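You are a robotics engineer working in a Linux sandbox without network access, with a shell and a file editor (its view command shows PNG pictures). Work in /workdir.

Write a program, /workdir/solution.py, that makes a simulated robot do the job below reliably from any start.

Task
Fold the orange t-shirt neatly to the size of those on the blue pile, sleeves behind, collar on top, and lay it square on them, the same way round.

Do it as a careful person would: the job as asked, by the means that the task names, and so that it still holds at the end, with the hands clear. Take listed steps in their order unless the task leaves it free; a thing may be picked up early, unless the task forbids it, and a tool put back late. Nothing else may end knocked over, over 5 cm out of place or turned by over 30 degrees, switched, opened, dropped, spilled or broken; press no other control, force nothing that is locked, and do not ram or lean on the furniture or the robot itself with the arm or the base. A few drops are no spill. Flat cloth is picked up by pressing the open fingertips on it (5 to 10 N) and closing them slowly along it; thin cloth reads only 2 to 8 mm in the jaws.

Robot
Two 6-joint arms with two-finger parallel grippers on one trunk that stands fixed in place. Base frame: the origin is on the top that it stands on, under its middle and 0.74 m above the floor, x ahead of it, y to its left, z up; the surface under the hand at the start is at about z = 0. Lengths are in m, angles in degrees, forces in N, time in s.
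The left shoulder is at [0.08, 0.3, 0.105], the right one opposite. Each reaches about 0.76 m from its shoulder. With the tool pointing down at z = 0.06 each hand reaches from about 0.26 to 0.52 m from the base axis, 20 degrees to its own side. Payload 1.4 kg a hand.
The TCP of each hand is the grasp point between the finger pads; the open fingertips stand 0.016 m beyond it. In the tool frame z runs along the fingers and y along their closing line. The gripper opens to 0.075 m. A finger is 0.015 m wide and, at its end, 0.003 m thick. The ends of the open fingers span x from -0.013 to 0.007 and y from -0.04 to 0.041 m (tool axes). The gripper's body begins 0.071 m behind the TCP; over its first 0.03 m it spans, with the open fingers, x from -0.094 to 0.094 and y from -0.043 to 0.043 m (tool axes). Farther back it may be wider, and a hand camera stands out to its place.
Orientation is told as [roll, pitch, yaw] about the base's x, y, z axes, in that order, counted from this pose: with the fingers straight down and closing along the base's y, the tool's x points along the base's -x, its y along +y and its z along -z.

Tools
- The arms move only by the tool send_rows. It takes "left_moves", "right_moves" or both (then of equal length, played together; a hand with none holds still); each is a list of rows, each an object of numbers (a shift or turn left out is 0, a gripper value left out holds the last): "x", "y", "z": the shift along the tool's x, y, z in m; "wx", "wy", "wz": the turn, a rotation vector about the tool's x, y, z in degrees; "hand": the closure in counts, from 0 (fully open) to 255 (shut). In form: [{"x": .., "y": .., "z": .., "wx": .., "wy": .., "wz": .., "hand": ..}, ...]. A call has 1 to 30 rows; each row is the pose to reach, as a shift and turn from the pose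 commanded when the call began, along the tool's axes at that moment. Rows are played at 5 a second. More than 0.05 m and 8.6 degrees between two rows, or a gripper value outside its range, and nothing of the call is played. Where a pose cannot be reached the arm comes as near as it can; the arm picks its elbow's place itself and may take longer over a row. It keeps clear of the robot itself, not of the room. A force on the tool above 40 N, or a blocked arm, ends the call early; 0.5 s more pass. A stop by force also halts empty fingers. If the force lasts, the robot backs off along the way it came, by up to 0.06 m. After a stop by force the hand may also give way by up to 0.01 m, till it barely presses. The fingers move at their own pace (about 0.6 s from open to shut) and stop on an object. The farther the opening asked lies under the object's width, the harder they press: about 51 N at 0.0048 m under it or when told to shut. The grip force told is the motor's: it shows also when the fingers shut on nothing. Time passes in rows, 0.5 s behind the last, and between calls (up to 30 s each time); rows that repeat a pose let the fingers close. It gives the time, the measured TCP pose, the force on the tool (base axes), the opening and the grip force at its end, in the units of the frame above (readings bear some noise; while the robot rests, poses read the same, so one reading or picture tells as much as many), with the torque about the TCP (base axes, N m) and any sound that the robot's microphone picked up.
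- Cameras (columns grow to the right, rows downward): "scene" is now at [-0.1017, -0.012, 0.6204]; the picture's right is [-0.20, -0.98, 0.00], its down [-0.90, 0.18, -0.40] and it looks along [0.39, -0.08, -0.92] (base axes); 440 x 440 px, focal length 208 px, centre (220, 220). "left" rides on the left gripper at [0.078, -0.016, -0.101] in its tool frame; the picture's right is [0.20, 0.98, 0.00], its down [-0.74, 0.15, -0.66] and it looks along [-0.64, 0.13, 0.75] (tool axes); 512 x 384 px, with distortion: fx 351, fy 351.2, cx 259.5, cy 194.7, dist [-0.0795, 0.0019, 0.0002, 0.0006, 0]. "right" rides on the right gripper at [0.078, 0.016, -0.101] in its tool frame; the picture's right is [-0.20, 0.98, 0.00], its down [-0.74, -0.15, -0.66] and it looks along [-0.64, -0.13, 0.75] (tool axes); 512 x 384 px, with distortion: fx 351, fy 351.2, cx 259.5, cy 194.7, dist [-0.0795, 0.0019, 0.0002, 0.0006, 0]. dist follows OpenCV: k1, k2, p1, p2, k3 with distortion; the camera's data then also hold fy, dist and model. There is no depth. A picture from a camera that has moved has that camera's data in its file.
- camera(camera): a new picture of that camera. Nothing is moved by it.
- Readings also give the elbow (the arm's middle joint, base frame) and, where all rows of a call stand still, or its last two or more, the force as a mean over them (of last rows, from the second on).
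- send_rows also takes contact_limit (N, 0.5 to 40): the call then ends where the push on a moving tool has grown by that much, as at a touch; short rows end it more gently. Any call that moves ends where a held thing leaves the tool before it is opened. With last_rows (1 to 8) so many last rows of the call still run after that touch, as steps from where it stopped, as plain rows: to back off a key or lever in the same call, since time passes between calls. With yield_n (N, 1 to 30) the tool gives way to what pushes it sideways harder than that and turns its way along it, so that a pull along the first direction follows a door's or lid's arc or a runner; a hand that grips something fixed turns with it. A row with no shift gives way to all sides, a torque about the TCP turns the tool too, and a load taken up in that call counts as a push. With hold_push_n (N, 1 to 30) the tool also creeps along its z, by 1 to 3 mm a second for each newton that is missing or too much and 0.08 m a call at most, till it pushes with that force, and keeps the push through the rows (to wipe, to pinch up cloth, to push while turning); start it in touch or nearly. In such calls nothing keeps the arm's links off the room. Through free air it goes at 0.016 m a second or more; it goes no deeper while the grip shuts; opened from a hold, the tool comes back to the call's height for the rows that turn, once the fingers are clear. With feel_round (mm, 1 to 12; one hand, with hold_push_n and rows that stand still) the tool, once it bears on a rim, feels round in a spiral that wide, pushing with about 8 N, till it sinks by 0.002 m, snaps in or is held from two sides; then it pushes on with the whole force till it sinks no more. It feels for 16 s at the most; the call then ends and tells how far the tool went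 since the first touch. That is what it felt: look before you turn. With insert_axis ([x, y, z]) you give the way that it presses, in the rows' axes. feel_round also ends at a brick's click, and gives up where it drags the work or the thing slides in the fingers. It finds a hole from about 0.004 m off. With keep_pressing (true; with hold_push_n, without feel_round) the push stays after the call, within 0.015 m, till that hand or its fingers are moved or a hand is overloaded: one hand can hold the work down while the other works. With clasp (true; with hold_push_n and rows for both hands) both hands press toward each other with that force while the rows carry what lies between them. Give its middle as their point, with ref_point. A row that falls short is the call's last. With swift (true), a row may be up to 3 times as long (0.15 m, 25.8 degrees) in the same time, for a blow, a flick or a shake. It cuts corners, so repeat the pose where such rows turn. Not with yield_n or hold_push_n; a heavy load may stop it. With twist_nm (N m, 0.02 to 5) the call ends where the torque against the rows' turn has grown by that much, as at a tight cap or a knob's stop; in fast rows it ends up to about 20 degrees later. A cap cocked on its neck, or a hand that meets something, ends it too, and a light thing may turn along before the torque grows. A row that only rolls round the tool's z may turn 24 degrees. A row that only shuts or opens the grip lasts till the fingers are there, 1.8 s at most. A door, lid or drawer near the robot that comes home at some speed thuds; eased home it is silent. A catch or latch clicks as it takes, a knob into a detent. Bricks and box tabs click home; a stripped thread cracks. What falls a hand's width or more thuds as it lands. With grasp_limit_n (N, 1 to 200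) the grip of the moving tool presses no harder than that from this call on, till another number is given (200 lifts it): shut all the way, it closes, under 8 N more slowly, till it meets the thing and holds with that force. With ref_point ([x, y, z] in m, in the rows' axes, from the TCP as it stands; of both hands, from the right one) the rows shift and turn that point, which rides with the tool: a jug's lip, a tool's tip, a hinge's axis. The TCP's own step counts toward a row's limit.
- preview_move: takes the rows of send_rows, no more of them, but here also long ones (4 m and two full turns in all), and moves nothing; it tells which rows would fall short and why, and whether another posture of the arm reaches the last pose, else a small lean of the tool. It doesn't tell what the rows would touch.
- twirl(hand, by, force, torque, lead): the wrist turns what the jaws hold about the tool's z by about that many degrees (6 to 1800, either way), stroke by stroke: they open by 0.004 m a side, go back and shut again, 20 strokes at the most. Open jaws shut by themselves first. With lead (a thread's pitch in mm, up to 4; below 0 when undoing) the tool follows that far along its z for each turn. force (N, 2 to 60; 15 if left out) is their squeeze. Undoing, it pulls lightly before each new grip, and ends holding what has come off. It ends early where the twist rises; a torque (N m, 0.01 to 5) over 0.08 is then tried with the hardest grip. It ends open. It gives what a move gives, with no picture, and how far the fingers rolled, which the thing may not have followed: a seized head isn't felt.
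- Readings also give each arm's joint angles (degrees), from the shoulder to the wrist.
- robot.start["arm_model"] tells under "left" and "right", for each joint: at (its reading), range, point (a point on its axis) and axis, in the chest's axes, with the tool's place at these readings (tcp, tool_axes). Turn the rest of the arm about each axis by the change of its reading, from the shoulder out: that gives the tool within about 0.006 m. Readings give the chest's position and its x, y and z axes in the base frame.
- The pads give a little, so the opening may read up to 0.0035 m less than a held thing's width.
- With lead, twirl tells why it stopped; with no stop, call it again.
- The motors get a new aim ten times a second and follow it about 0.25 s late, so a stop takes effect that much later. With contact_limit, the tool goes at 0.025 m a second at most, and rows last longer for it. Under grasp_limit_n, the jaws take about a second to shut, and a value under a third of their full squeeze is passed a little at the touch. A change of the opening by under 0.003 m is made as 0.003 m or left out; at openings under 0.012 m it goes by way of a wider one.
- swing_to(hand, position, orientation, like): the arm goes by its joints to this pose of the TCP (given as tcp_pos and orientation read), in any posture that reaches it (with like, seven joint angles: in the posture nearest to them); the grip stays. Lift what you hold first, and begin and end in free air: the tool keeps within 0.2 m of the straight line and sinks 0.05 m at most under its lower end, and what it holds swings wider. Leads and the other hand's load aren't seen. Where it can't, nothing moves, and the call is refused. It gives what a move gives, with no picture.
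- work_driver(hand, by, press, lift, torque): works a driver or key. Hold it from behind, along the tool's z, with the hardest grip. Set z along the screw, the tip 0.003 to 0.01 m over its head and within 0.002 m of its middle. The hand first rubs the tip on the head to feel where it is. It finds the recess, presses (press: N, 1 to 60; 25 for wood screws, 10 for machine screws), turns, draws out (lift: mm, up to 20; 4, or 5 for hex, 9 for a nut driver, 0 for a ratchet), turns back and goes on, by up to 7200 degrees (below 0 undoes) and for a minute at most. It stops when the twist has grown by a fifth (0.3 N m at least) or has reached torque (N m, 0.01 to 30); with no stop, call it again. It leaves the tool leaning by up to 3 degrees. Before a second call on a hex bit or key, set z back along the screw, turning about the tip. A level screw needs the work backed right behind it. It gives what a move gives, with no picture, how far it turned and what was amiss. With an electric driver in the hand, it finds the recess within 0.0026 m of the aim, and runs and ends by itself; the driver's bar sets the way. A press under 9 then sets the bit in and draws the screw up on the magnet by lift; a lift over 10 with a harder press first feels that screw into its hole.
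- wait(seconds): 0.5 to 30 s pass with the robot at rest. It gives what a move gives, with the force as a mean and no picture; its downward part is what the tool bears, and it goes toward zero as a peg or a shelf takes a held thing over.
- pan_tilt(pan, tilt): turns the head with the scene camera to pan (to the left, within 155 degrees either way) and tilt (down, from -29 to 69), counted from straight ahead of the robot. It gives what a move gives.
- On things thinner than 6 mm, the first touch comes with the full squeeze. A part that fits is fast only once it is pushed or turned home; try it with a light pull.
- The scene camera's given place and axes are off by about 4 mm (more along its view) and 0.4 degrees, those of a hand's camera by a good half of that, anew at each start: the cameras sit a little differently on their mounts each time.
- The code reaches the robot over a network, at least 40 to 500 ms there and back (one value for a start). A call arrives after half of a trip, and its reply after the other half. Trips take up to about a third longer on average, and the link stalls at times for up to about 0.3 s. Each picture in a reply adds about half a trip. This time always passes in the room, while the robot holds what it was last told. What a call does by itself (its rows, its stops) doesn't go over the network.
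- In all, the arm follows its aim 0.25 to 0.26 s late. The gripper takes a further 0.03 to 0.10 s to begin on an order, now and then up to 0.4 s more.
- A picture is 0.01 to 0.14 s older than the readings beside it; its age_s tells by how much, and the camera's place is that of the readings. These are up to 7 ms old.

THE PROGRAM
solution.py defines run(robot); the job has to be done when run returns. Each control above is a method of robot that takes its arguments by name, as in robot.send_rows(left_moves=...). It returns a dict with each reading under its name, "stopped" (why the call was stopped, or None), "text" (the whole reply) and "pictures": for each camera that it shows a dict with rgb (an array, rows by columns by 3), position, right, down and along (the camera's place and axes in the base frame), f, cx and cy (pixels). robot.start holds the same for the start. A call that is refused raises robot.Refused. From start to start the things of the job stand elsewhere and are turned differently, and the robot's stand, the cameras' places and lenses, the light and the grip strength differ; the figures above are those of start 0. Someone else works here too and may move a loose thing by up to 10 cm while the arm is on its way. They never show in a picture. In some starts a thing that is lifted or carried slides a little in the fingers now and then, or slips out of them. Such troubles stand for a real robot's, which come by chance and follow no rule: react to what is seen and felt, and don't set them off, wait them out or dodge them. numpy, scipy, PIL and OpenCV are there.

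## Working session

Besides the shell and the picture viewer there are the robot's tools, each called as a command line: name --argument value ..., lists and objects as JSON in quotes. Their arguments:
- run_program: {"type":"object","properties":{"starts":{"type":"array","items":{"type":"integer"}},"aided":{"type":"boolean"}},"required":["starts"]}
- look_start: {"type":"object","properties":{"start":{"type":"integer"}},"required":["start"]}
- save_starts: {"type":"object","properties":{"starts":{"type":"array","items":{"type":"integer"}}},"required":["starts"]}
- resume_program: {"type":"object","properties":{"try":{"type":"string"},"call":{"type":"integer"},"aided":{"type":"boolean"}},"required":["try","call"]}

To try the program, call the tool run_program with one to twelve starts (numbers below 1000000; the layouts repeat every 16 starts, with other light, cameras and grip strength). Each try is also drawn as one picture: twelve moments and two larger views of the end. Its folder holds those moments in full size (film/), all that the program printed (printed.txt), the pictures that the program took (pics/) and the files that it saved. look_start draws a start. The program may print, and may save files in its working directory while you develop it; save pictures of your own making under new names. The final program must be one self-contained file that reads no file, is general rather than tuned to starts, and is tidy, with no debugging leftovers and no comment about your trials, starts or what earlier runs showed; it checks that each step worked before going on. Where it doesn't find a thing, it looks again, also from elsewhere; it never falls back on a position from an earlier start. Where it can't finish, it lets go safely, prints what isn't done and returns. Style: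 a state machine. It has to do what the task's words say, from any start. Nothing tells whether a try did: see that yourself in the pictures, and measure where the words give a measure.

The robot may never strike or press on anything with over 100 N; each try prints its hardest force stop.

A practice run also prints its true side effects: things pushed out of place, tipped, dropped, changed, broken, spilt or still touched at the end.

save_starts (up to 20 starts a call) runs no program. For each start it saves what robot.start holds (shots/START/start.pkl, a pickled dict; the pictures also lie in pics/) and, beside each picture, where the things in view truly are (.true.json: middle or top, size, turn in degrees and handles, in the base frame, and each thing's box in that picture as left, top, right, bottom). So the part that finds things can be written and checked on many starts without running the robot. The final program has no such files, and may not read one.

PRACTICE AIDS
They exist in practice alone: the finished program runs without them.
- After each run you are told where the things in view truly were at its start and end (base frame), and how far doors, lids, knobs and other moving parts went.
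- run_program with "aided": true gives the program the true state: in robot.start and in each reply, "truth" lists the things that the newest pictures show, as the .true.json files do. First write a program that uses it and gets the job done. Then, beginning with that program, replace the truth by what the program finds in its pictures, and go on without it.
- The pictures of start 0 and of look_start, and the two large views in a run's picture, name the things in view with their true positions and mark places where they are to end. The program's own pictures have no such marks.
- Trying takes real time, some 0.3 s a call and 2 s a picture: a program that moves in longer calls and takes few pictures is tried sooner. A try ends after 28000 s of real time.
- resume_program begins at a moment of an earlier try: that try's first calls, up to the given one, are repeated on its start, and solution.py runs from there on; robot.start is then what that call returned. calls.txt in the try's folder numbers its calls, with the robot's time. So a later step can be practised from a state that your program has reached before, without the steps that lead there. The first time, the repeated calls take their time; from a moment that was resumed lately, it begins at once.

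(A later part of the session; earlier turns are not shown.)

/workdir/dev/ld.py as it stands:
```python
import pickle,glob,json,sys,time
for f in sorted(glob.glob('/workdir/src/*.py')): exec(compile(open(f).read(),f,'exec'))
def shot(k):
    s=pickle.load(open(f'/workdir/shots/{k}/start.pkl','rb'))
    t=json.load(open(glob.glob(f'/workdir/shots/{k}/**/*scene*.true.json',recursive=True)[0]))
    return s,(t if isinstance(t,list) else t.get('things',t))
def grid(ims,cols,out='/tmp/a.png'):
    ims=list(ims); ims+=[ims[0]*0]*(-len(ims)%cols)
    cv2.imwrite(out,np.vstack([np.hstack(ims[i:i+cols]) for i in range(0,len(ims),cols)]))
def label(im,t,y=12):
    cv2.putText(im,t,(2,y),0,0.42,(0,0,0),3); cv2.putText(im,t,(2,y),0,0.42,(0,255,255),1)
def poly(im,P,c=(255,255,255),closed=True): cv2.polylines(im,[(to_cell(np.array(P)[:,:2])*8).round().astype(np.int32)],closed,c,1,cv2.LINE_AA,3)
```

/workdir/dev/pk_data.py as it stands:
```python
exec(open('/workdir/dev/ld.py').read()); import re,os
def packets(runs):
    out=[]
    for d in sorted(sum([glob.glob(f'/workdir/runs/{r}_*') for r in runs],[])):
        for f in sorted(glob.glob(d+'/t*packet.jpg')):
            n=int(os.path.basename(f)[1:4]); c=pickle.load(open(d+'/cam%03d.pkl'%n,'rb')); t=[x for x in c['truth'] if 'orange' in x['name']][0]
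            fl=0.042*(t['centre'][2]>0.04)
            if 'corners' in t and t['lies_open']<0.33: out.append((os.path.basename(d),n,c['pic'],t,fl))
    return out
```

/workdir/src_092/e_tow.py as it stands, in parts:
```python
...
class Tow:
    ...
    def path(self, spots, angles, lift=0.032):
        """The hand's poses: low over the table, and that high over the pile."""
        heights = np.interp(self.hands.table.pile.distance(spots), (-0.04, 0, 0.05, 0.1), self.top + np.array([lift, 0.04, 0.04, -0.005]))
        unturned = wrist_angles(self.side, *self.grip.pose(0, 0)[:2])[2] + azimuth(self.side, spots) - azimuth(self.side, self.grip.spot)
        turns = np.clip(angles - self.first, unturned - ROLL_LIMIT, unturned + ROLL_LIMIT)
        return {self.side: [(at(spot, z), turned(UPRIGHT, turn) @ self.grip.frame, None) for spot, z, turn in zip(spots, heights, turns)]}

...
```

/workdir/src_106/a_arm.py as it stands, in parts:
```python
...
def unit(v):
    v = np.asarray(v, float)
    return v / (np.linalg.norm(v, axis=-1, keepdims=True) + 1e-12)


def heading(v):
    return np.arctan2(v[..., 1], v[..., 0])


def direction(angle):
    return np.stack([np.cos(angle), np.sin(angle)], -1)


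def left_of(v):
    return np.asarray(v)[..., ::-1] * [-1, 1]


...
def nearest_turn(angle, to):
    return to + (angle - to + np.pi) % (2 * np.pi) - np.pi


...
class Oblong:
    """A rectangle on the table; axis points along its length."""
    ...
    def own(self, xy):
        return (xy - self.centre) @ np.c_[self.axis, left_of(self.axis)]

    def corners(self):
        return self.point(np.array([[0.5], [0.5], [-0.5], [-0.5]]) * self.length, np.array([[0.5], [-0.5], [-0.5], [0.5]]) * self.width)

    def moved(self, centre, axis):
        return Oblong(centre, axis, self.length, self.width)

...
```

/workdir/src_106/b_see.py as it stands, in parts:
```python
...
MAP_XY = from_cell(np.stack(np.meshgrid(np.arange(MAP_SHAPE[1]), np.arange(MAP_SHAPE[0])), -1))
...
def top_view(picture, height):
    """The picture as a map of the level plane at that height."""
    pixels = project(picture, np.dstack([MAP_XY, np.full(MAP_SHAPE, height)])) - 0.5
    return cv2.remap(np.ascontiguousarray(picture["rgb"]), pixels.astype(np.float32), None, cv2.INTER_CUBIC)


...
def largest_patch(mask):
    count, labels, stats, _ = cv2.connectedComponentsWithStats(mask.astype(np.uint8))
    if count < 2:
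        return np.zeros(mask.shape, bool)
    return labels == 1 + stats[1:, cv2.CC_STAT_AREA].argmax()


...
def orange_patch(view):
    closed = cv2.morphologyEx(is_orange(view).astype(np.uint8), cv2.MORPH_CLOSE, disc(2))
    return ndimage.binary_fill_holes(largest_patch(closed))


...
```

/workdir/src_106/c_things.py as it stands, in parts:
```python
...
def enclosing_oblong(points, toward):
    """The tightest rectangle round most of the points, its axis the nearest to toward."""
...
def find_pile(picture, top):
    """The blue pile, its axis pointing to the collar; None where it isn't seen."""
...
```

View /tmp/a.png

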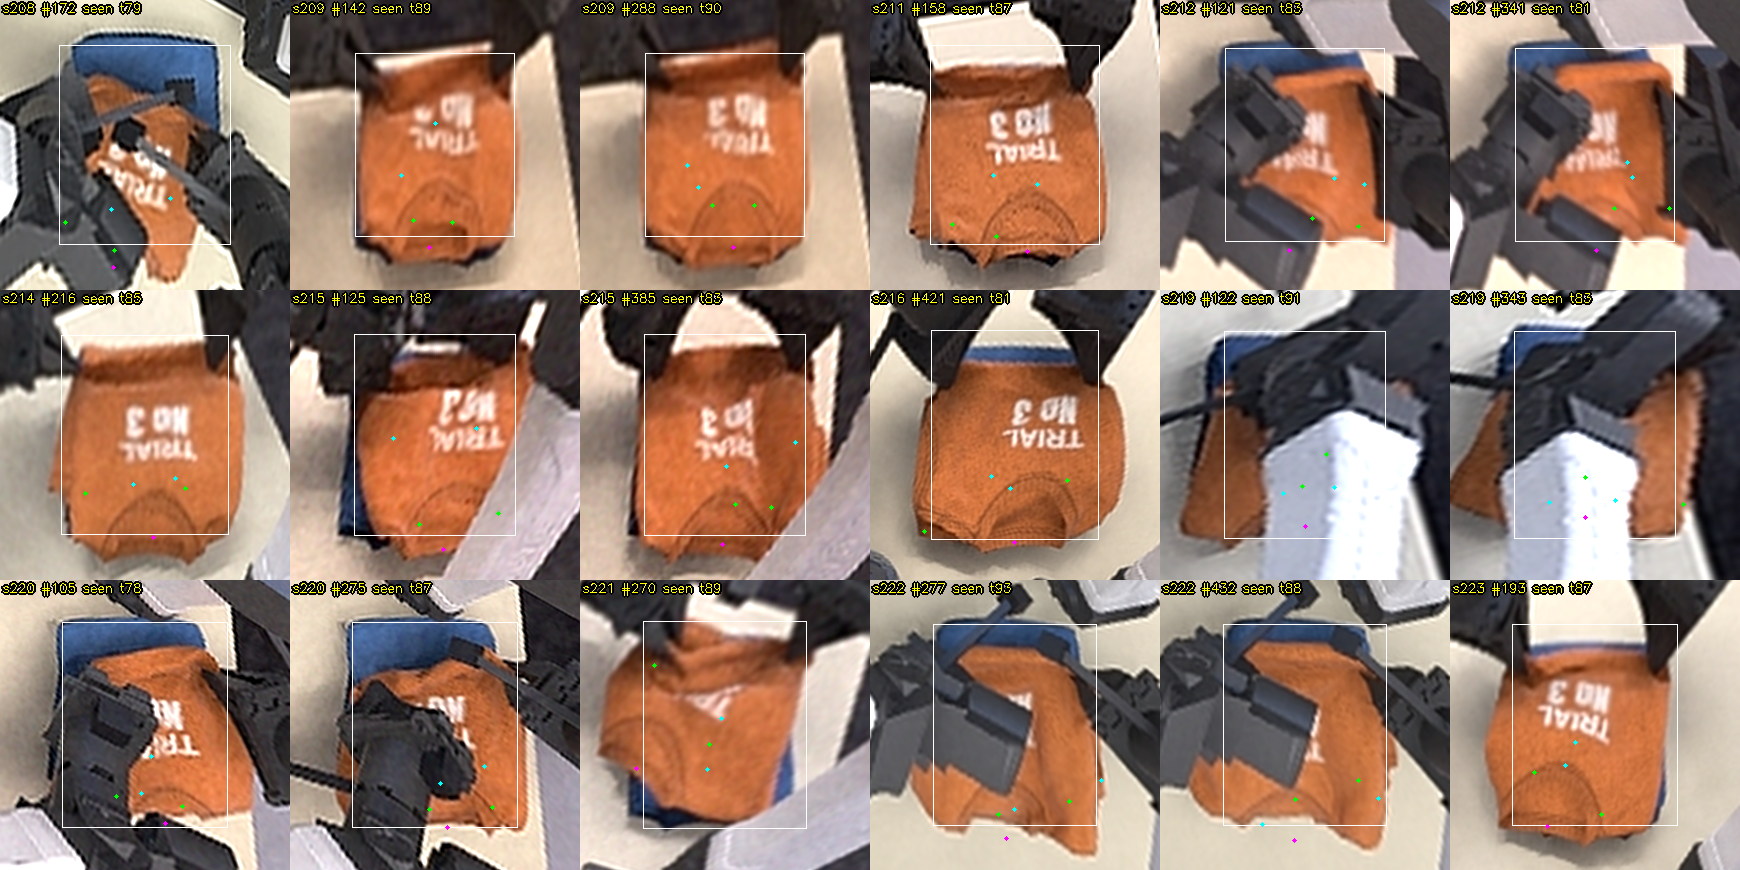

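```bash
cd /workdir; ls runs | cut -c1-3 | uniq | tail -12 | tr '\n' ' '; cat > dev/flap.py <<'E'
# flap.py RUN: true corners of the packet before the carry and at each SEEN, in the frame of the closed end
exec(open('/workdir/dev/ld.py').read()); import re,os
def frame(t):
    c=np.array(t['corners'])[:,:2]; n=np.array(t['neck'])[:2]; m=c.mean(0)
    k=np.argsort(-np.linalg.norm(c-n,axis=1))[:2]; o=c[k].mean(0); ax=left_of(unit(c[k[0]]-c[k[1]])); ax*=np.sign(ax@(o-n))
    P=Oblong(o,ax,1,1); r=np.delete(c,k,0)
    f=lambda q:' '.join('(%4.0f %4.0f)'%tuple(1000*v) for v in sorted(P.own(np.array(q)[:,:2]).tolist() and list(P.own(np.array(q)[:,:2])),key=lambda v:-v[1]))
    return 'w%3.0f open %s hem %s sleeve %s neck %s ax %4.0f'%(1000*np.linalg.norm(c[k[0]]-c[k[1]]),f(r),f(t['own_corners'][:2]),f(t['own_corners'][2:]),f([n]),np.degrees(heading(ax)))
for d in sorted(sum([glob.glob(f'/workdir/runs/{r}_*') for r in sys.argv[1].split(',')],[])):
    first=False
    for l in open(d+'/log.txt').read().split('\n'):
        if ' CARRY 0' in l or (' SEEN ' in l and first) or (' PACKET ' in l and float(l.split('miss ')[1].split()[0])<0.15):
            n=int(l[1:].split()[0]); first=' CARRY 0' in l
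            if not os.path.exists(d+'/cam%03d.pkl'%n): continue
            t=[x for x in pickle.load(open(d+'/cam%03d.pkl'%n,'rb'))['truth'] if 'orange' in x['name']]
            if t and 'corners' in t[0]: print(d.split('start')[1],'%3d'%n,l.split()[2][:4],frame(t[0]))
E
python3 dev/flap.py 106
```

```text
095 096 097 098 099 100 101 102 103 104 105 106 208 164 CARR w180 open (-207   72) (-205  -87) hem (-158   17) (-161  -40) sleeve ( -98  -29) ( -79  -73) neck (-214  -20) ax -168
208 172 SEEN w163 open (-165   84) (-173 -103) hem (-151   39) (-163  -23) sleeve (-121   -5) ( -86  -65) neck (-182  -29) ax -169
208 177 PACK w164 open (-175   76) (-170 -122) hem (-158   24) (-170  -37) sleeve (-128  -18) ( -90  -75) neck (-189  -45) ax  179
209 134 CARR w165 open (-202   81) (-178  -85) hem (-170   28) (-177  -23) sleeve (-117   46) ( -61    7) neck (-213   26) ax  -45
209 142 SEEN w169 open (-185   75) (-176  -80) hem (-157   31) (-159  -14) sleeve (-105   44) ( -47    3) neck (-188   14) ax   -7
209 147 PACK w169 open (-201   86) (-198  -69) hem (-171   42) (-176   -2) sleeve (-120   53) ( -64    7) neck (-208   26) ax   -0
209 280 CARR w172 open (-205   74) (-206  -76) hem (-160   17) (-161  -31) sleeve (-105   60) (-140   30) neck (-219    5) ax  -49
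209 288 SEEN w175 open (-187   75) (-179  -86) hem (-144   23) (-146  -26) sleeve ( -97   49) (-123   38) neck (-193    0) ax   -6
209 291 PACK w168 open (-209   78) (-198  -83) hem (-164   26) (-165  -22) sleeve (-120   52) (-144   42) neck (-212    2) ax   -7
211 150 CARR w182 open (-176  101) (-191 -110) hem (-173   49) (-185    1) sleeve (-100   17) (-118  -38) neck (-207  -24) ax  -40
211 158 SEEN w185 open (-152  111) (-167 -110) hem (-152   68) (-168   19) sleeve ( -98   20) (-110  -29) neck (-187  -15) ax   -7
211 163 PACK w179 open (-172  102) (-179 -113) hem (-169   58) (-182    9) sleeve (-115   14) (-123  -35) neck (-202  -28) ax  -14
212 112 CARR w186 open (-196  102) (-207  -63) hem (-156   12) (-173  -34) sleeve (-106  -29) (-126  -40) neck (-207   28) ax  113
212 121 SEEN w124 open (-170  127) (-198  -68) hem (-163    5) (-175  -46) sleeve (-119  -23) (-128  -57) neck (-197   34) ax -176
212 124 PACK w185 open (-173  124) (-192  -71) hem (-160    4) (-171  -49) sleeve (-116  -23) (-123  -57) neck (-195   31) ax -178
212 332 CARR w173 open (-210  100) (-212  -63) hem (-158   13) (-168  -48) sleeve (-129  -12) (-100  -26) neck (-218   21) ax  168
212 341 SEEN w130 open (-179  117) (-197  -64) hem (-156    2) (-165  -60) sleeve (-107  -20) (-124  -24) neck (-201   29) ax -172
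212 344 PACK w163 open (-181  117) (-195  -68) hem (-156    1) (-163  -62) sleeve (-107  -21) (-124  -24) neck (-202   27) ax -173
214 202 CARR w182 open (-223   63) (-180  -97) hem (-158   48) (-141  -42) sleeve (-129   23) (-125  -30) neck (-222  -20) ax  -48
214 216 SEEN w175 open (-197   80) (-177  -93) hem (-143   74) (-130  -39) sleeve (-129   20) (-119  -28) neck (-188   -6) ax  -28
214 221 PACK w173 open (-219   72) (-191 -108) hem (-160   64) (-143  -49) sleeve (-148   13) (-135  -37) neck (-218  -19) ax  -27
215 116 CARR w184 open (-197   82) (-178  -97) hem (-176   31) (-173  -46) sleeve ( -77   54) ( -67  -31) neck (-218   15) ax  -26
215 125 SEEN w181 open (-180   86) (-171  -95) hem (-160   38) (-156  -53) sleeve ( -60   59) ( -56  -36) neck (-191   13) ax   10
215 133 PACK w182 open (-191   96) (-195  -87) hem (-175   47) (-172  -44) sleeve ( -72   62) ( -74  -31) neck (-209   22) ax   25
215 377 CARR w174 open (-218   71) (-198  -82) hem (-160    2) (-167  -30) sleeve (-113    9) ( -84  -55) neck (-214   -7) ax  -28
215 385 SEEN w195 open (-194   94) (-170  -86) hem (-143   -6) (-145  -47) sleeve (-100    4) ( -71  -74) neck (-188    8) ax    5
215 393 PACK w174 open (-209  114) (-200  -77) hem (-161    2) (-163  -39) sleeve (-119   11) ( -96  -77) neck (-217   23) ax   15
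216 409 CARR w190 open (-188   93) (-182  -94) hem (-180   56) (-188  -47) sleeve ( -99   10) ( -92   -4) neck (-204    3) ax  -38
216 421 SEEN w206 open (-155  110) (-146 -104) hem (-158  106) (-103  -58) sleeve ( -96   28) (-110    7) neck (-172    4) ax   20
216 426 PACK w187 open (-180  114) (-176 -100) hem (-180  109) (-148  -61) sleeve (-117   27) (-132    5) neck (-197    4) ax   22
219 113 CARR w183 open (-219   95) (-209  -64) hem (-152   12) (-159  -54) sleeve (-167   27) (-150  -69) neck (-223    4) ax  124
219 122 SEEN w169 open (-153  137) (-204  -71) hem (-132   24) (-102  -11) sleeve (-136   47) (-141  -12) neck (-177   30) ax   86
219 133 PACK w161 open (-203  132) (-216  -74) hem (-148   21) ( -96  -15) sleeve (-156   46) (-141    2) neck (-223   29) ax   79
219 334 CARR w173 open (-195  105) (-219  -62) hem (-152   26) (-165  -37) sleeve (-140   26) (-144  -13) neck (-217   10) ax  111
219 343 SEEN w172 open (-137  143) (-197  -95) hem (-130   19) (-163  -92) sleeve (-157   60) (-157  -14) neck (-176   20) ax   75
219 351 PACK w178 open (-168  129) (-170 -127) hem (-133   -0) (-141 -130) sleeve (-177   37) (-152  -41) neck (-202   -6) ax   58
220  96 CARR w187 open (-208   74) (-201  -82) hem (-156   23) (-175  -28) sleeve (-108   -1) (-111  -28) neck (-186   -6) ax  118
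220 105 SEEN w132 open (-171  126) (-191 -101) hem (-155   50) (-179  -23) sleeve (-157   21) (-117    3) neck (-195   -1) ax -177
220 110 PACK w166 open (-195   90) (-182 -125) hem (-159   30) (-176  -45) sleeve (-158    1) (-118  -13) neck (-203  -23) ax  173
220 266 CARR w190 open (-200   88) (-180 -106) hem (-171    8) (-174  -57) sleeve (-136  -23) (-128  -54) neck (-201  -11) ax  121
220 275 SEEN w157 open (-150  127) (-191  -78) hem (-160   33) (-176  -36) sleeve (-135   14) (-129  -40) neck (-185   19) ax -170
220 282 PACK w187 open (-177  107) (-171  -99) hem (-166   13) (-167  -58) sleeve (-138   -1) (-120  -51) neck (-187   -6) ax  178
221 259 CARR w179 open (-202   69) (-211  -84) hem (-174   26) (-162  -35) sleeve (-125  -32) (-133  -57) neck (-210   -6) ax  -48
221 270 SEEN w165 open (-137   97) (-193  -93) hem ( -44   71) (-116  -11) sleeve (-144  -16) ( -84  -17) neck (-162   63) ax    3
221 281 PACK w182 open (-168  130) (-208  -18) hem (-158   77) ( -93   -4) sleeve ( -72   31) ( -75  -53) neck (-163  -41) ax  -92
222 269 CARR w174 open (-215   71) (-207  -58) hem (-161  -10) (-164  -29) sleeve ( -99  -39) (-148  -69) neck (-217    5) ax  172
222 277 SEEN w148 open (-181   96) (-179  -93) hem (-169    9) (-148  -70) sleeve (-163   -9) (-122 -105) neck (-196   -2) ax -179
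222 285 PACK w172 open (-202   75) (-195  -95) hem (-174   14) (-155  -67) sleeve (-169   -3) (-130 -108) neck (-210    6) ax  178
222 424 CARR w177 open (-227   79) (-212  -58) hem (-157    7) (-145  -25) sleeve (-122  -40) (-157  -40) neck (-219    1) ax  172
222 432 SEEN w136 open (-186  121) (-216  -78) hem (-164   13) (-145  -60) sleeve (-192   51) (-167  -82) neck (-211   15) ax -172
222 435 PACK w174 open (-200  115) (-211  -86) hem (-168   10) (-142  -60) sleeve (-200   46) (-161  -85) neck (-215    8) ax -178
223 183 CARR w194 open (-197   83) (-182 -103) hem (-186   12) (-178  -39) sleeve ( -98   30) ( -97   13) neck (-205   15) ax  -45
223 193 SEEN w192 open (-169   84) (-167  -87) hem (-117   53) (-156  -29) sleeve (-105   18) ( -78    9) neck (-175   31) ax   -7
223 200 PACK w178 open (-173  119) (-186  -81) hem (-152   66) (-176  -21) sleeve (-100   30) (-126   28) neck (-196   44) ax    1
```

```bash
cd /workdir; ls runs/106_start215 | head -50 | tr '\n' ' '; echo; sed -n 120,126p runs/106_start215/calls.txt | cut -c1-300; ls runs/106_start215/pics | tail -5; cat runs/106_start215/pics/*125*scene*.json 2>/dev/null | head -30; cat dev/t_seen.py; cat /tmp/cal2.py; cat dev/e8.py dev/e10.py; grep -n "^  12[0-5] " runs/106_start215/log.txt | cut -c1-250
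```

```text
calls.txt cam005.pkl cam023.pkl cam026.pkl cam027.pkl cam037.pkl cam040.pkl cam041.pkl cam052.pkl cam053.pkl cam056.pkl cam057.pkl cam068.pkl cam071.pkl cam072.pkl cam085.pkl cam088.pkl cam089.pkl cam095.pkl cam097.pkl cam098.pkl cam102.pkl cam103.pkl cam110.pkl cam111.pkl cam116.pkl cam119.pkl cam120.pkl cam125.pkl cam127.pkl cam129.pkl cam133.pkl cam134.pkl cam137.pkl cam144.pkl cam147.pkl cam148.pkl cam163.pkl cam166.pkl cam167.pkl cam179.pkl cam182.pkl cam183.pkl cam193.pkl cam196.pkl cam197.pkl cam206.pkl cam209.pkl cam210.pkl cam220.pkl 
120 238.3 s camera
121 241.4 s send_rows
122 246.6 s send_rows
123 253.9 s send_rows
124 255.1 s send_rows
125 255.4 s camera
126 258.7 s send_rows
425_scene.png
426_scene.json
426_scene.png
429_right.json
429_right.png
exec(open('/workdir/dev/ld.py').read()); import re,os
def seen2(picture, goal, top, dw):
    evidence = np.where(orange_between(picture, top + PACKET_LEVELS), 1, is_dark(top_view(picture, top + PACKET_LEVELS.mean())) - 1)
    rear, front = (band_shift(evidence, goal.point(along, 0), left_of(goal.axis), goal.width + dw) for along in (-0.05, 0.03))
    ahead = band_shift(evidence, goal.point(-HELD_SHORTER / 2, (rear + front) / 2), goal.axis, goal.length - HELD_SHORTER - 0.01)
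    return np.array([ahead,rear,front])
for d in sorted(glob.glob('/workdir/runs/09[689]_*')+glob.glob('/workdir/runs/10*')):
    L=open(d+'/log.txt').read().split('\n'); seen=None; pile=None
    for l in L:
        m=re.match(r'#(\d+) t\d+ pile \[ *(\S+) +(\S+) *\] (\S+) (\S+) (\S+)',l)
        if m: v=list(map(float,m.groups())); pile=Oblong(v[1:3],direction(np.radians(v[3])),v[4],v[5])
        m=re.match(r'#(\d+) t\d+ SEEN',l)
        if m: seen=int(m[1])
        m=re.match(r'#(\d+) t\d+ PACKET (\S+) x (\S+)',l)
        if m:
            if seen:
                pic=lambda n:pickle.load(open(d+'/cam%03d.pkl'%n,'rb'))['pic']; p=pic(int(m[1])); goal=Oblong(pile.centre,-pile.axis,*size)
                pk=Folded(p,0.042+PACKET_LEVELS,goal.axis); true=np.r_[goal.own(pk.centre)[0],[goal.own(pk.point(a,0))[1] for a in(-0.05,0.03)]]
                ex=goal.own(outline_of(pk.patch)); ex=np.abs([ex.min(0),ex.max(0)])-[pile.length/2,pile.width/2]
                miss=np.abs(pile.own(pk.corners()) - pile.own(pile.corners()[[2, 3, 0, 1]])).max()
                f=lambda a:' '.join('%3.0f'%x for x in 1000*np.ravel(a))
                print(d[-11:],m[1],'w',f([size[1],pk.width]),'true',f(true),'| err',*[f(seen2(pic(seen),goal,0.042,dw)-true)+' |' for dw in(-0.01,0,0.008)],'miss',f([miss]),'collar,side,closed,side',f(ex),'ext',f(np.ptp(pk.own(outline_of(pk.patch)),axis=0)),'pile',f([pile.length,pile.width]))
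            size=float(m[2]),float(m[3]); seen=None
exec(open('/workdir/dev/pk_data.py').read())
class Packet(Folded):
    def __init__(self, picture, floor, toward):
        super().__init__(picture, floor + np.array([0.008,0.022]), toward)
        thick = np.clip((self.own(MAP_XY)[..., 0] + self.length / 2 - 0.02) / 0.025, 0, 1)
        super().__init__(picture, floor + 0.002 + thick * (np.array([0.008,0.022])[:, None, None] - 0.002), toward)
D=packets(['096','098','106'])
R=[]
for name,n,p,t,fl in D:
    nk=np.array(t['neck']); C=np.array(t['corners']); tw=np.array(t['centre'][:2])-nk[:2]; pk=Folded(p,fl+np.array([0.008,0.02]),tw); p2=Packet(p,fl,tw)
    if pk.fill<0.9: continue
    o=p2.own(C[:,:2]); closed=o[:,0]>0
    if closed.sum()!=2: continue
    Lt=o[closed,0].mean()-p2.own(nk[:2])[0]+0.016; q=p2.own(outline_of(p2.patch)); view=unit(p2.centre-p['position'][:2])@p2.axis
    R.append((view,fl>0,Lt,pk.length,p2.length,np.ptp(q[:,0]),np.ptp(o[:,1]),pk.width,p2.width,np.ptp(q[:,1]),p2.fill-pk.fill,nk[2]-fl))
    if name[:3]=='106' and fl: print(name,n,'view %.1f'%view,'L true %.0f old %.0f new %.0f ext %.0f | W corners %.0f old %.0f new %.0f ext %.0f'%tuple(1000*np.array(R[-1][2:10])),'fill %.2f over %.3f nz %.3f'%(p2.fill,p2.overhang,nk[2]-fl))
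R=np.array(R); R=R[R[:,11]<0.012]
for f in (0,1):
  for lo,hi in ((-1,-0.3),(-0.3,0.3),(0.3,1)):
    k=(R[:,0]>lo)&(R[:,0]<=hi)&(R[:,1]==f)
    if k.sum(): print('pile',f,'view',lo,'n',k.sum(),'true %.0f+-%.0f'%(1000*R[k,2].mean(),1000*R[k,2].std()),*['%s %+.0f+-%.0f'%(s,1000*(R[k,j]-R[k,2]).mean(),1000*(R[k,j]-R[k,2]).std()) for s,j in (('old',3),('new',4),('ext',5))],'| W',*['%s %+.0f+-%.0f'%(s,1000*(R[k,j]-R[k,6]).mean(),1000*(R[k,j]-R[k,6]).std()) for s,j in (('old',7),('new',8),('ext',9))],'dfill %.3f'%R[k,10].mean())
TIME_CAP=1e9
def peek(hands,side,target,dist=0.3,elev=45,shoot=True):
    az=azimuth(side,target); look=at(np.cos(np.radians(elev))*direction(az),-np.sin(np.radians(elev)))
    tip,frame=wrist_pose(side,np.array(target)-(dist-0.14)*look+[0,0,0.04],np.radians(-elev-35))
    hands.follow({side:[(tip,frame,FULL_OPENING)]},0.12,swift=True)
    if shoot: hands.picture(side)
def run(robot):
    robot=Spy(robot); job=Job(robot); job.down=direction(np.radians(DOWN))
    try:
        state=getattr(job,FIRST)
        while state not in (job.assess,job.finish):
            robot.note('STATE',state.__name__); last=state; state=state()
            if last==job.inspect: true_pose(robot)
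            if last==job.inspect and job.tows: break
        if PEEK: peek(job.hands,'left',at(job.packet.centre,0.05),0.3,30)
    except Exception as e:
        robot.note('EXC',traceback.format_exc()); print('EXC',e)
def peek(hands,side,target,dist=0.3,elev=45,shoot=True):
    g=np.stack(np.meshgrid(np.arange(0.2,0.55,0.04),SIGN[side]*np.arange(0,0.45,0.04),np.arange(0.08,0.36,0.04),np.radians(np.arange(-100,10,12)),np.radians([-50,-25,0,25,50]),np.radians([-60,-30,0,30,60])),-1).reshape(-1,6)
    tips=g[:,:3]; F=wrist_frame(side,tips,g[:,3:]); cam=tips+F@np.array([0.078,-0.016*SIGN[side],-0.117]); d=np.asarray(target)-cam; r=np.linalg.norm(d,axis=1)
    ax=F@unit([-0.45,0.1*SIGN[side],0.88]); cost=6*np.arccos((unit(d)*ax).sum(1))**2+30*(r-dist)**2+3*(np.arcsin(-d[:,2]/r)-np.radians(elev))**2+0.1*g[:,5]**2+100*(np.linalg.norm(tips-target,axis=1)<0.2)
    for k in cost.argsort()[:300]:
        path={side:[(tips[k],F[k],FULL_OPENING)]}
        if hands.table.usable(side,tips[k],F[k]) and hands.can_follow(path):
            hands.follow(path,0.12,swift=True); break
    if shoot: hands.picture(side)
def run(robot):
    robot=Spy(robot); job=Job(robot); job.down=direction(np.radians(DOWN))
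    try:
        state=getattr(job,FIRST)
        while state not in (job.assess,job.finish):
            robot.note('STATE',state.__name__); last=state; state=state()
            if last==job.inspect: true_pose(robot)
            if last==job.inspect and job.carries>=NC: break
        robot.note('NEXT',state.__name__)
        if PEEK: peek(job.hands,'left',at(job.packet.centre,0.05),0.36,40)
    except Exception as e:
        robot.note('EXC',traceback.format_exc()); print('EXC',e)
226:  120 camera t237.5 w1174 right oc [[0.153, -0.067, 0.006], [0.185, 0.004, 0.01], [0.284, -0.02, 0.011], [0.254, -0.1, 0.005]] neck [0.14, 0.008, 0.002] open 0.29 top 0.041
228:  121 send_rows t241.4 w1201 L [0.3479, -0.0539, 0.0236] F[-4.3, 4.5, 4.9] w0.0547 g0 R [0.287, -0.1644, 0.0196] F[1.8, 0.0, 7.8] w0.0547 g0 n=9
230:  122 send_rows t246.6 w1261 L [0.326, -0.0417, 0.0331] F[-7.9, 2.3, -0.5] w0.0086 g10 R [0.272, -0.1476, 0.0364] F[6.2, 2.1, 0.1] w0.0080 g8 n=21
232:  123 send_rows t253.9 w1338 L [0.373, -0.2284, 0.0858] F[-1.3, 0.8, 2.1] w0.0082 g8 R [0.4107, -0.3663, 0.0955] F[-6.5, 0.3, -1.2] w0.0078 g7 n=30
233:  124 send_rows t255.1 w1352 L [0.3939, -0.2318, 0.0769] F[-5.6, 5.2, 1.3] w0.0084 g8 R [0.4316, -0.3653, 0.0742] F[-3.7, -0.5, 0.4] w0.0078 g7 n=2
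234:  125 camera t255.1 w1357 scene oc [[0.27, -0.384, 0.049], [0.25, -0.295, 0.051], [0.345, -0.257, 0.051], [0.365, -0.35, 0.046]] neck [0.224, -0.325, 0.038] open 0.27 top 0.088
```

```bash
cd /workdir; cat > /tmp/q.py <<'E'
exec(open('/workdir/dev/ld.py').read())
c=pickle.load(open('runs/106_start209/cam005.pkl','rb')) if 0 else pickle.load(open(sorted(glob.glob('runs/106_start209/cam*.pkl'))[0],'rb'))
for t in c['truth']:
    if 'blue' in t['name']: print(t)
c=pickle.load(open('runs/106_start209/cam291.pkl','rb'))
for t in c['truth']: print(t)
E
python3 /tmp/q.py; grep " pile \[" runs/106_start209/log.txt | head -2
```

```text
{'name': 'folded blue t-shirt', 'centre': [0.404, -0.183, 0.031], 'size': [0.189, 0.229, 0.021], 'yaw': 81.0, 'tilt': 0, 'foot_top_z': [0.021, 0.042]}
{'name': 'folded blue t-shirt', 'centre': [0.394, -0.181, 0.01], 'size': [0.189, 0.229, 0.021], 'yaw': 78.0, 'tilt': 0, 'foot_top_z': [-0.002, 0.022]}
{'name': 'orange t-shirt', 'centre': [0.399, -0.18, 0.055], 'corners': [[0.499, -0.117, 0.062], [0.291, -0.097, 0.057], [0.282, -0.258, 0.04], [0.478, -0.284, 0.058]], 'top_z': 0.077, 'own_corners': [[0.322, -0.202, 0.047], [0.329, -0.154, 0.049], [0.351, -0.141, 0.05], [0.376, -0.134, 0.065]], 'lies_open': 0.29, 'neck': [0.278, -0.172, 0.03]}
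{'name': 'folded blue t-shirt', 'centre': [0.404, -0.183, 0.031], 'size': [0.189, 0.229, 0.021], 'yaw': 81.0, 'tilt': 0, 'foot_top_z': [0.021, 0.042]}
{'name': 'folded blue t-shirt', 'centre': [0.394, -0.181, 0.01], 'size': [0.189, 0.229, 0.021], 'yaw': 78.0, 'tilt': 0, 'foot_top_z': [-0.002, 0.022]}
#5 t5 pile [ 0.395 -0.178] 172.0 0.20750775659455029 0.18025569128312777 0.552 {'left': np.float64(0.5), 'right': np.float64(0.36)} {'left': np.float64(0.61), 'right': np.float64(0.47)}
#142 t275 TRUE mid [-0.029 -0.003] turn 3 size 0.180 x 0.162 neck [-0.127  0.008] top 0.089 pile [0.404, -0.183] 81.0
```

```bash
cd /workdir; ls shots | wc -l; cat > dev/t_pile.py <<'E'
exec(open('/workdir/dev/ld.py').read()); import os
if len(sys.argv)>1: exec(open(sys.argv[1]).read())
R=[]
for d in sorted(sum([glob.glob(f'/workdir/runs/{r}_*') for r in ('096','098','106','107','108','109')],[]),key=lambda d:int(d.split('start')[1].split('_')[0])%16):
    f=sorted(glob.glob(d+'/cam*.pkl'))
    if not f: continue
    c=pickle.load(open(f[0],'rb')); B=sorted([t for t in c['truth'] or [] if 'blue' in t['name']],key=lambda t:-t['centre'][2])
    if len(B)<2 or c['pic']['rgb'].shape[0]!=440: continue
    p=find_pile(c['pic'],0.042); e=[-p.own(np.array(b['centre'][:2])) for b in B]; a=[np.degrees(nearest_turn(2*(heading(p.axis)-np.radians(b['yaw']+90)),0)/2) for b in B]
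    v=unit(p.centre-c['pic']['position'][:2]); R.append(np.r_[1000*e[0],a[0],1000*e[1],a[1],1000*p.length,1000*p.width,-1000*(np.array(B[0]['centre'][:2])-p.centre)@v])
    print('%2d'%(int(d.split('start')[1].split('_')[0])%16),os.path.basename(d)[:3],'top %4.0f %4.0f %4.1f | low %4.0f %4.0f %4.1f | %3.0f x %3.0f | away %3.0f'%tuple(R[-1]))
print(np.mean(R,0).round(1),np.std(R,0).round(1))
E
python3 dev/t_pile.py
```

```text
16
 0 096 top   -4    6 -0.5 | low  -11    5  1.5 | 227 x 195 | away  -3
 0 098 top   -8   -4 -1.0 | low  -16   -5  1.0 | 225 x 194 | away  -8
 0 106 top   -4    4 -0.5 | low  -11    3  1.5 | 226 x 194 | away  -3
 1 096 top    8   -3 -1.0 | low   -2   -3  2.0 | 226 x 192 | away  -8
 1 098 top   16   -1  0.5 | low    6   -0  3.5 | 218 x 189 | away -16
 1 106 top    9   -4  0.5 | low   -1   -3  3.5 | 208 x 180 | away -10
 2 096 top    3    2  0.0 | low   -6    2  3.0 | 225 x 190 | away  -2
 3 096 top    7   -8  1.0 | low   -4   -6  4.0 | 222 x 190 | away  -8
 3 106 top    3   -3  0.0 | low   -7   -1  3.0 | 228 x 192 | away  -3
 4 096 top   -5    2 -0.5 | low  -15   -1  2.5 | 231 x 191 | away  -2
 4 098 top    3    8 -1.5 | low   -7    4  1.5 | 227 x 188 | away   8
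 4 106 top   -9    3 -1.5 | low  -19   -1  1.5 | 219 x 181 | away  -4
 5 098 top    9    8  0.5 | low    3   -0  3.5 | 227 x 194 | away  -8
 6 096 top   10   -9  1.0 | low    4  -17  3.0 | 220 x 191 | away -11
 6 106 top    1   -2  0.5 | low   -6  -11  2.5 | 226 x 191 | away  -1
 7 098 top   -7   -1 -1.0 | low  -20   -7  1.0 | 230 x 186 | away   5
 7 106 top   -0    1  0.0 | low  -13   -5  2.0 | 228 x 184 | away   1
 8 096 top   -0    7  0.0 | low  -11    0  3.0 | 238 x 190 | away   4
 8 098 top   -5   -7 -0.5 | low  -16  -14  2.5 | 235 x 186 | away   0
 8 106 top    3    4  0.0 | low   -7   -3  3.0 | 238 x 189 | away  -0
 9 096 top    8   -1  1.5 | low   -1    1  3.5 | 225 x 189 | away  -8
 9 098 top    3    2  1.0 | low   -6    3  3.0 | 229 x 192 | away  -2
10 096 top   -2   -3 -0.5 | low  -12   -3  2.5 | 228 x 189 | away   1
10 098 top    0   -5 -0.5 | low  -10   -6  2.5 | 233 x 191 | away  -2
12 098 top    2    0 -1.0 | low   -9    0  1.0 | 232 x 188 | away   1
12 106 top    1    6 -0.5 | low   -9    6  1.5 | 232 x 188 | away   5
13 096 top    7   -3 -2.0 | low   -4  -10  1.0 | 235 x 186 | away  -6
13 098 top    6    3 -1.0 | low   -6   -4  2.0 | 235 x 186 | away  -1
13 106 top    1    4 -1.5 | low  -11   -3  1.5 | 236 x 186 | away   3
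14 098 top   -4    0  0.0 | low  -17   -8  2.0 | 233 x 190 | away  -4
14 106 top   -9   -6 -0.5 | low  -21  -13  1.5 | 228 x 186 | away -10
15 096 top    2    7  0.0 | low   -8    4  2.0 | 231 x 191 | away   1
15 106 top    4   -2  0.0 | low   -6   -4  2.0 | 229 x 187 | away  -4
[ 1.500e+00  2.000e-01 -3.000e-01 -8.500e+00 -3.100e+00  2.300e+00
  2.282e+02  1.890e+02 -3.000e+00] [5.9 4.6 0.8 6.5 5.6 0.8 6.2 3.4 5.3]
```

```bash
cd /workdir; cat > /tmp/cal3.py <<'E'
exec(open('/workdir/dev/pk_data.py').read())
def patch_of(picture, levels, dim):
    out=[]
    for level in levels:
        view=top_view(picture,level); p=orange_patch(view)
        if dim: p=ndimage.binary_fill_holes(largest_patch(p&(view[...,0]>dim*np.median(view[p,0]))))
        out.append(p)
    return np.logical_and.reduce(out)
def fit(picture,floor,toward,lv,thin,dim):
    m=patch_of(picture,floor+lv,dim); b=enclosing_oblong(MAP_XY[m][::3],toward)
    if thin is not None:
        thick=np.clip((b.own(MAP_XY)[...,0]+b.length/2-0.02)/0.025,0,1)
        m=patch_of(picture,floor+thin+thick*(lv[:,None,None]-thin),dim); b=enclosing_oblong(MAP_XY[m][::3],toward)
    return b
D=[x for x in packets(['096','098','106']) if x[4]]
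piles={}
for lv,thin,dim in (((0.008,0.02),None,0),((0.008,0.022),0.002,0),((0.008,0.022),0.002,0.5),((0.008,0.028),0.002,0.5),((0.012,0.028),0.002,0.5),((0.012,0.028),-0.003,0.5),((0.012,0.028),-0.003,0.6)):
  R=[]
  for name,n,p,t,fl in D:
    if name not in piles:
        c=pickle.load(open(sorted(glob.glob(f'/workdir/runs/{name}/cam*.pkl'))[0],'rb')); B=sorted([x for x in c['truth'] if 'blue' in x['name']],key=lambda x:-x['centre'][2]); piles[name]=find_pile(c['pic'],0.042),B[0] if B else None
    P,B=piles[name]
    if P is None or B is None or P.centre[0]>0.5: continue
    ax=direction(np.radians(B['yaw']+90)); T=Oblong(B['centre'][:2],-ax*np.sign(ax@P.axis),0.229,0.189); G=P.moved(P.centre,-P.axis)
    b=fit(p,fl,G.axis,np.array(lv),thin,dim)
    if b.axis@G.axis<0.97: continue
    o=T.own(np.array(t['corners'])[:,:2]); cl=o[:,0]>0
    if cl.sum()!=2: continue
    q=G.own(b.corners()); lf=o[:,1]>0
    true=np.array([o[cl,0].mean(),T.own(np.array(t['neck'][:2]))[0]-0.016,o[lf,1].mean(),o[~lf,1].mean()]); meas=np.array([q[:2,0].mean(),q[2:,0].mean(),q[[0,3],1].mean(),q[[1,2],1].mean()])
    R.append(np.r_[unit(P.centre-p['position'][:2])@G.axis,1000*(meas-true),1000*true])
  R=np.array(R); print(lv,thin,dim)
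  for k,s in ((R[:,0]<0,'left '),(R[:,0]>0,'right')): print('  ',s,k.sum(),'closed,collar,left,right err',R[k,1:5].mean(0).round(),R[k,1:5].std(0).round(),'true',R[k,5:].mean(0).round())
E
python3 /tmp/cal3.py
```

```text
(0.008, 0.02) None 0
   left  7 closed,collar,left,right err [ 9. 22. 11. -7.] [3. 4. 7. 8.] true [  93. -125.   91.  -91.]
   right 15 closed,collar,left,right err [11. 14.  9. -6.] [7. 4. 5. 6.] true [  98. -126.   93.  -94.]
(0.008, 0.022) 0.002 0
   left  7 closed,collar,left,right err [  8.   8.  12. -10.] [3. 4. 7. 8.] true [  93. -125.   91.  -91.]
   right 15 closed,collar,left,right err [10. 18.  9. -6.] [7. 4. 4. 6.] true [  98. -126.   93.  -94.]
(0.008, 0.022) 0.002 0.5
   left  7 closed,collar,left,right err [ 8.  8. 12. -9.] [2. 4. 6. 8.] true [  93. -125.   91.  -91.]
   right 15 closed,collar,left,right err [ 9. 20.  8. -6.] [4. 4. 4. 5.] true [  98. -126.   93.  -94.]
(0.008, 0.028) 0.002 0.5
   left  7 closed,collar,left,right err [ 8.  7. 13. -7.] [2. 4. 6. 8.] true [  93. -125.   91.  -91.]
   right 15 closed,collar,left,right err [ 3. 20.  9. -3.] [4. 4. 5. 5.] true [  98. -126.   93.  -94.]
(0.012, 0.028) 0.002 0.5
   left  7 closed,collar,left,right err [10.  7. 14. -7.] [2. 5. 6. 7.] true [  93. -125.   91.  -91.]
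   right 15 closed,collar,left,right err [ 3. 20.  9. -3.] [4. 4. 5. 5.] true [  98. -126.   93.  -94.]
(0.012, 0.028) -0.003 0.5
   left  7 closed,collar,left,right err [ 9.  2. 14. -8.] [2. 4. 6. 8.] true [  93. -125.   91.  -91.]
   right 15 closed,collar,left,right err [ 3. 22.  9. -3.] [4. 4. 5. 5.] true [  98. -126.   93.  -94.]
(0.012, 0.028) -0.003 0.6
   left  7 closed,collar,left,right err [ 9.  3. 14. -9.] [2. 5. 6. 8.] true [  93. -125.   91.  -91.]
   right 15 closed,collar,left,right err [ 2. 23.  9. -3.] [4. 3. 5. 5.] true [  98. -126.   93.  -94.]
```

```bash
cd /workdir; cat dev/ed.py dev/t_route.py dev/t_carry.py; sed -n 1,40p dev/dry.py
```

```text
import glob
def _p(f): return '/workdir/'+f if '.' in f else glob.glob('/workdir/src/'+f+'*.py')[0]
def sub(f,a,b):
    f=_p(f); s=open(f).read(); assert s.count(a)==1,(f,s.count(a),a); open(f,'w').write(s.replace(a,b))
def cut(f,a,b,new):
    """replace from the start of a up to (not including) b"""
    f=_p(f); s=open(f).read(); i=s.index(a); j=s.index(b,i) if b else len(s); open(f,'w').write(s[:i]+new+s[j:])
# planned routes from a hem hold, face up and face down, in all layouts
import sys,os; sys.path.insert(0,'/workdir/dev')
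from fake import Fake
exec(open('/workdir/dev/t_two.py').read().split('A=np.radians')[0]); exec(open('/workdir/dev/dbg.py').read())
def planner(k):
    s,T=setup(k); d=f'/tmp/fk_start{k}_c'; os.makedirs(d,exist_ok=True); os.chdir(d)
    r=Spy(Fake(k)); H=Hands(r,T); park(H); f=f'/tmp/planner{k}.pkl'
    if os.path.exists(f) and not os.environ.get('NEW'): P=pickle.load(open(f,'rb')); P.hands=H
    else: P=Planner(H); P.hands=None; pickle.dump(P,open(f,'wb')); P.hands=H
    return P,T
def one(k):
    P,T=planner(k); ims=[]; out='%2d far %.2f L %.2f '%(k,T.far,T.edge['left'])
    for hold in HEM_HOLDS:
        im=np.full(MAP_SHAPE+(3,),60,np.uint8); poly(im,[[0,T.edge['left']],[T.far,T.edge['left']],[T.far,-T.edge['right']],[0,-T.edge['right']]],(120,120,120))
        for o in ROBOT_FEET: poly(im,o.corners(),(200,200,200))
        poly(im,T.pile.corners(),(255,100,0)); out+=' | %.1f:'%P.to_go[hold]
        for col in ((0,140,255),(0,255,0),(255,0,255),(255,255,255)):
            pts=HANDLES[list(hold)]; lay=P.best_lay[hold]; pl=lambda uv:lay.place(as_held(pts,uv)[0]); poly(im,pl(SHIRT_OUTLINE),col); Hs=pl(HANDLES)
            ready=as_held(pts,pts)[1] and (P.first_side<0) not in hold; c={h:P.pair_cost(Hs[h[0]],Hs[h[1]]) for h in HOLDS}; nxt=min(c,key=lambda h:c[h]+P.to_go[h])
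            if ready and 2*P.pair_cost(*pl(P.fold_hold))<c[nxt]+P.to_go[nxt]: out+=' fold(%.1f)'%P.pair_cost(*pl(P.fold_hold)); poly(im,pl(P.fold_hold),col,False); break
            out+=' %d%d(%.1f,in %.3f)'%(*nxt,c[nxt],T.inside(Hs[list(nxt)]).min()); poly(im,Hs[list(nxt)],col,False); hold=nxt
        im=cv2.resize(im[40:410,60:540],None,fx=0.45,fy=0.45,interpolation=cv2.INTER_AREA); label(im,str(k)); ims.append(im)
    print(out,flush=True); return np.hstack(ims)
if __name__=='__main__':
    import multiprocessing as mp
    with mp.Pool(2) as p: grid(p.map(one,[int(a) for a in sys.argv[1:]] or range(16),1),4)
# carry planning from the usual packet poses in all layouts
import sys,os; sys.path.insert(0,'/workdir/dev')
from fake import Fake
exec(open('/workdir/dev/t_two.py').read().split('A=np.radians')[0]); exec(open('/workdir/dev/dbg.py').read())
def one(k):
    s,T=setup(k); d=f'/tmp/fk_start{k}_c'; os.makedirs(d,exist_ok=True); os.chdir(d)
    r=Spy(Fake(k)); H=Hands(r,T); park(H); f=f'/tmp/planner{k}.pkl'
    if os.path.exists(f) and not os.environ.get('NEW'): P=pickle.load(open(f,'rb')); P.hands=H
    else: P=Planner(H); P.hands=None; pickle.dump(P,open(f,'wb')); P.hands=H
    mid,neck=P.fold_lay.place(as_held(P.fold_hold,np.array([[0,SHIRT_LENGTH/2],[0,0]]))[0]); strip=Oblong(mid,neck-mid,0.42,0.186)
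    grips,adv,goals,frames=choose_crossing(H,P,strip); p=Oblong((goals['left']+goals['right'])/2+0.0675*strip.axis,strip.axis,0.222,0.198)
    g=p.moved(T.pile.centre,-T.pile.axis); t0=time.process_time()
    im=np.full(MAP_SHAPE+(3,),60,np.uint8); poly(im,[[0,T.edge['left']],[T.far,T.edge['left']],[T.far,-T.edge['right']],[0,-T.edge['right']]],(120,120,120))
    for o in ROBOT_FEET: poly(im,o.corners(),(200,200,200))
    poly(im,T.pile.corners(),(255,100,0)); poly(im,p.corners()[[1,2,3,0]],(0,140,255),False)
    try:
        for n in range(4):
            w=choose_carry(H,P,p,g,n<3)
            if isinstance(w,Carry): break
            stroke(H,w.side,w.grip,w.place.centre,w.turn,-0.008); park(H)
            p=w.place.moved(w.place.centre+np.random.RandomState(k).normal(0,0.008,2),w.place.axis); poly(im,p.corners()[[1,2,3,0]],(0,255,0),False)
        for a,b in zip(*w._paths(w._way()).values()): poly(im,[a[0],b[0]],(150,150,250),False)
        global sighted; sighted=lambda h,s,spot,*a:spot
        pinch(H,w.grips,None); P_=w._paths(w._way()); rows=H.plan(P_,0.035); w.bring(); w.adjust(g.moved(g.point(-0.015,0.01),g.axis+0.06*left_of(g.axis))); let_go(H,SIDES,0.035); park(H)
        r.note('rows',len(rows['left']),'twist',[int(np.degrees(Rotation.from_matrix(P_[s][-1][1].T@rows[s][-1][1]).magnitude())) for s in SIDES])
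    except Trouble as e: r.note('TROUBLE',e)
    L=[' '.join(l.split()[2:]) for l in open('log.txt') if l[0]=='#' and any(w in l for w in('CARRY','TROUBLE','rows')+(('no carry',) if os.environ.get('V') else ()))]
    print(k,'cpu %.0f'%(time.process_time()-t0),'\n    '.join(L),flush=True)
    im=cv2.resize(im[40:410,60:540],None,fx=0.72,fy=0.72,interpolation=cv2.INTER_AREA); label(im,str(k)); return im
if __name__=='__main__':
    import multiprocessing as mp
    with mp.Pool(2) as p: grid(p.map(one,[int(a) for a in sys.argv[1:]] or range(16),1),4)
# dry run with an ideal shirt: checks that every planned move is within reach.  args layout:hold
import sys,os
sys.path.insert(0,'/workdir/dev')
from fake import Fake
exec(open('/workdir/dev/ld.py').read()); exec(open('/workdir/dev/dbg.py').read())
TIME_CAP=150; MOST_TROUBLES=2
import traceback as tb
_T=Trouble.__init__
def _ti(s,*a): _T(s,*a); s.args=(a[0]+" @"+">".join(f.name+str(f.lineno) for f in tb.extract_stack()[-12:-1] if "src" in f.filename),)
Trouble.__init__=_ti
sighted=lambda h,s,spot,*a:spot
real_lay=Held.lay_down; real_fold=fold_over; real_top=top_view; real_track=track_pile; real_go=let_go; real_stroke=stroke; real_init=Job.__init__
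W={}
def draw(P,up):
    v=np.full(MAP_SHAPE+(3,),170,np.uint8); v[filled(W['job'].table.pile.corners())]=(40,80,160); v[filled(P)]=(200,90,40)
    if up is not None: v[filled(up)]=(230,230,230)
    return v
def init(self,r): real_init(self,r); W['job']=self
Job.__init__=init
top_view=lambda p,h: W['view'] if 'view' in W else real_top(p,h)
track_pile=lambda p,pile,top: pile
PRINT=np.array([[-.02,.12],[.02,.12],[.02,.15],[-.02,.15]])
def lay(self,l,d):
    real_lay(self,l,d); J=W['job']; st=sys._getframe(1).f_code.co_name
    O=SHIRT_OUTLINE
    if st in('spread','put_down'): hold=HANDLES[list(HOLDS[W['h']])]
    elif st=='turn_over': hold=HANDLES[list(J.take.hold)]
    else: hold=J.planner.fold_hold; O=O.copy(); O[:,0]=J.planner.first_side*np.minimum(O[:,0]*J.planner.first_side,0.09)
    P,up=as_held(hold,O); W['view']=draw(l.place(P),l.place(as_held(hold,PRINT)[0]) if up else None); W['l']=l
def taut(self,station,step):
    if len(self.sides)==2:
        self.span=W.get('span',0.42) if step>0.03 else self.span+0.01; self.go([station])
Held.pull_taut=taut; Held.lay_down=lay
def fold(h,i,r):
    real_fold(h,i,r); J=W['job']
    if len(r)==2: O=SHIRT_OUTLINE.copy(); O[:,0]=O[:,0].clip(-.09,.09); W['view']=draw(W['l'].place(as_held(J.planner.fold_hold,O)[0]),None)
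fold_over=fold
def show(p): W['p']=p; W['view']=draw(p.corners(),Oblong(p.point(0.03,0),p.axis,0.04,0.04).corners())
def go(h,sides,gap=0.028):
    if sys._getframe(1).f_code.co_name=='carry': W.setdefault('p0',W['p']); W['trail']=W['job'].way._paths(W['job'].way._way()); show(W['job'].goal())
```

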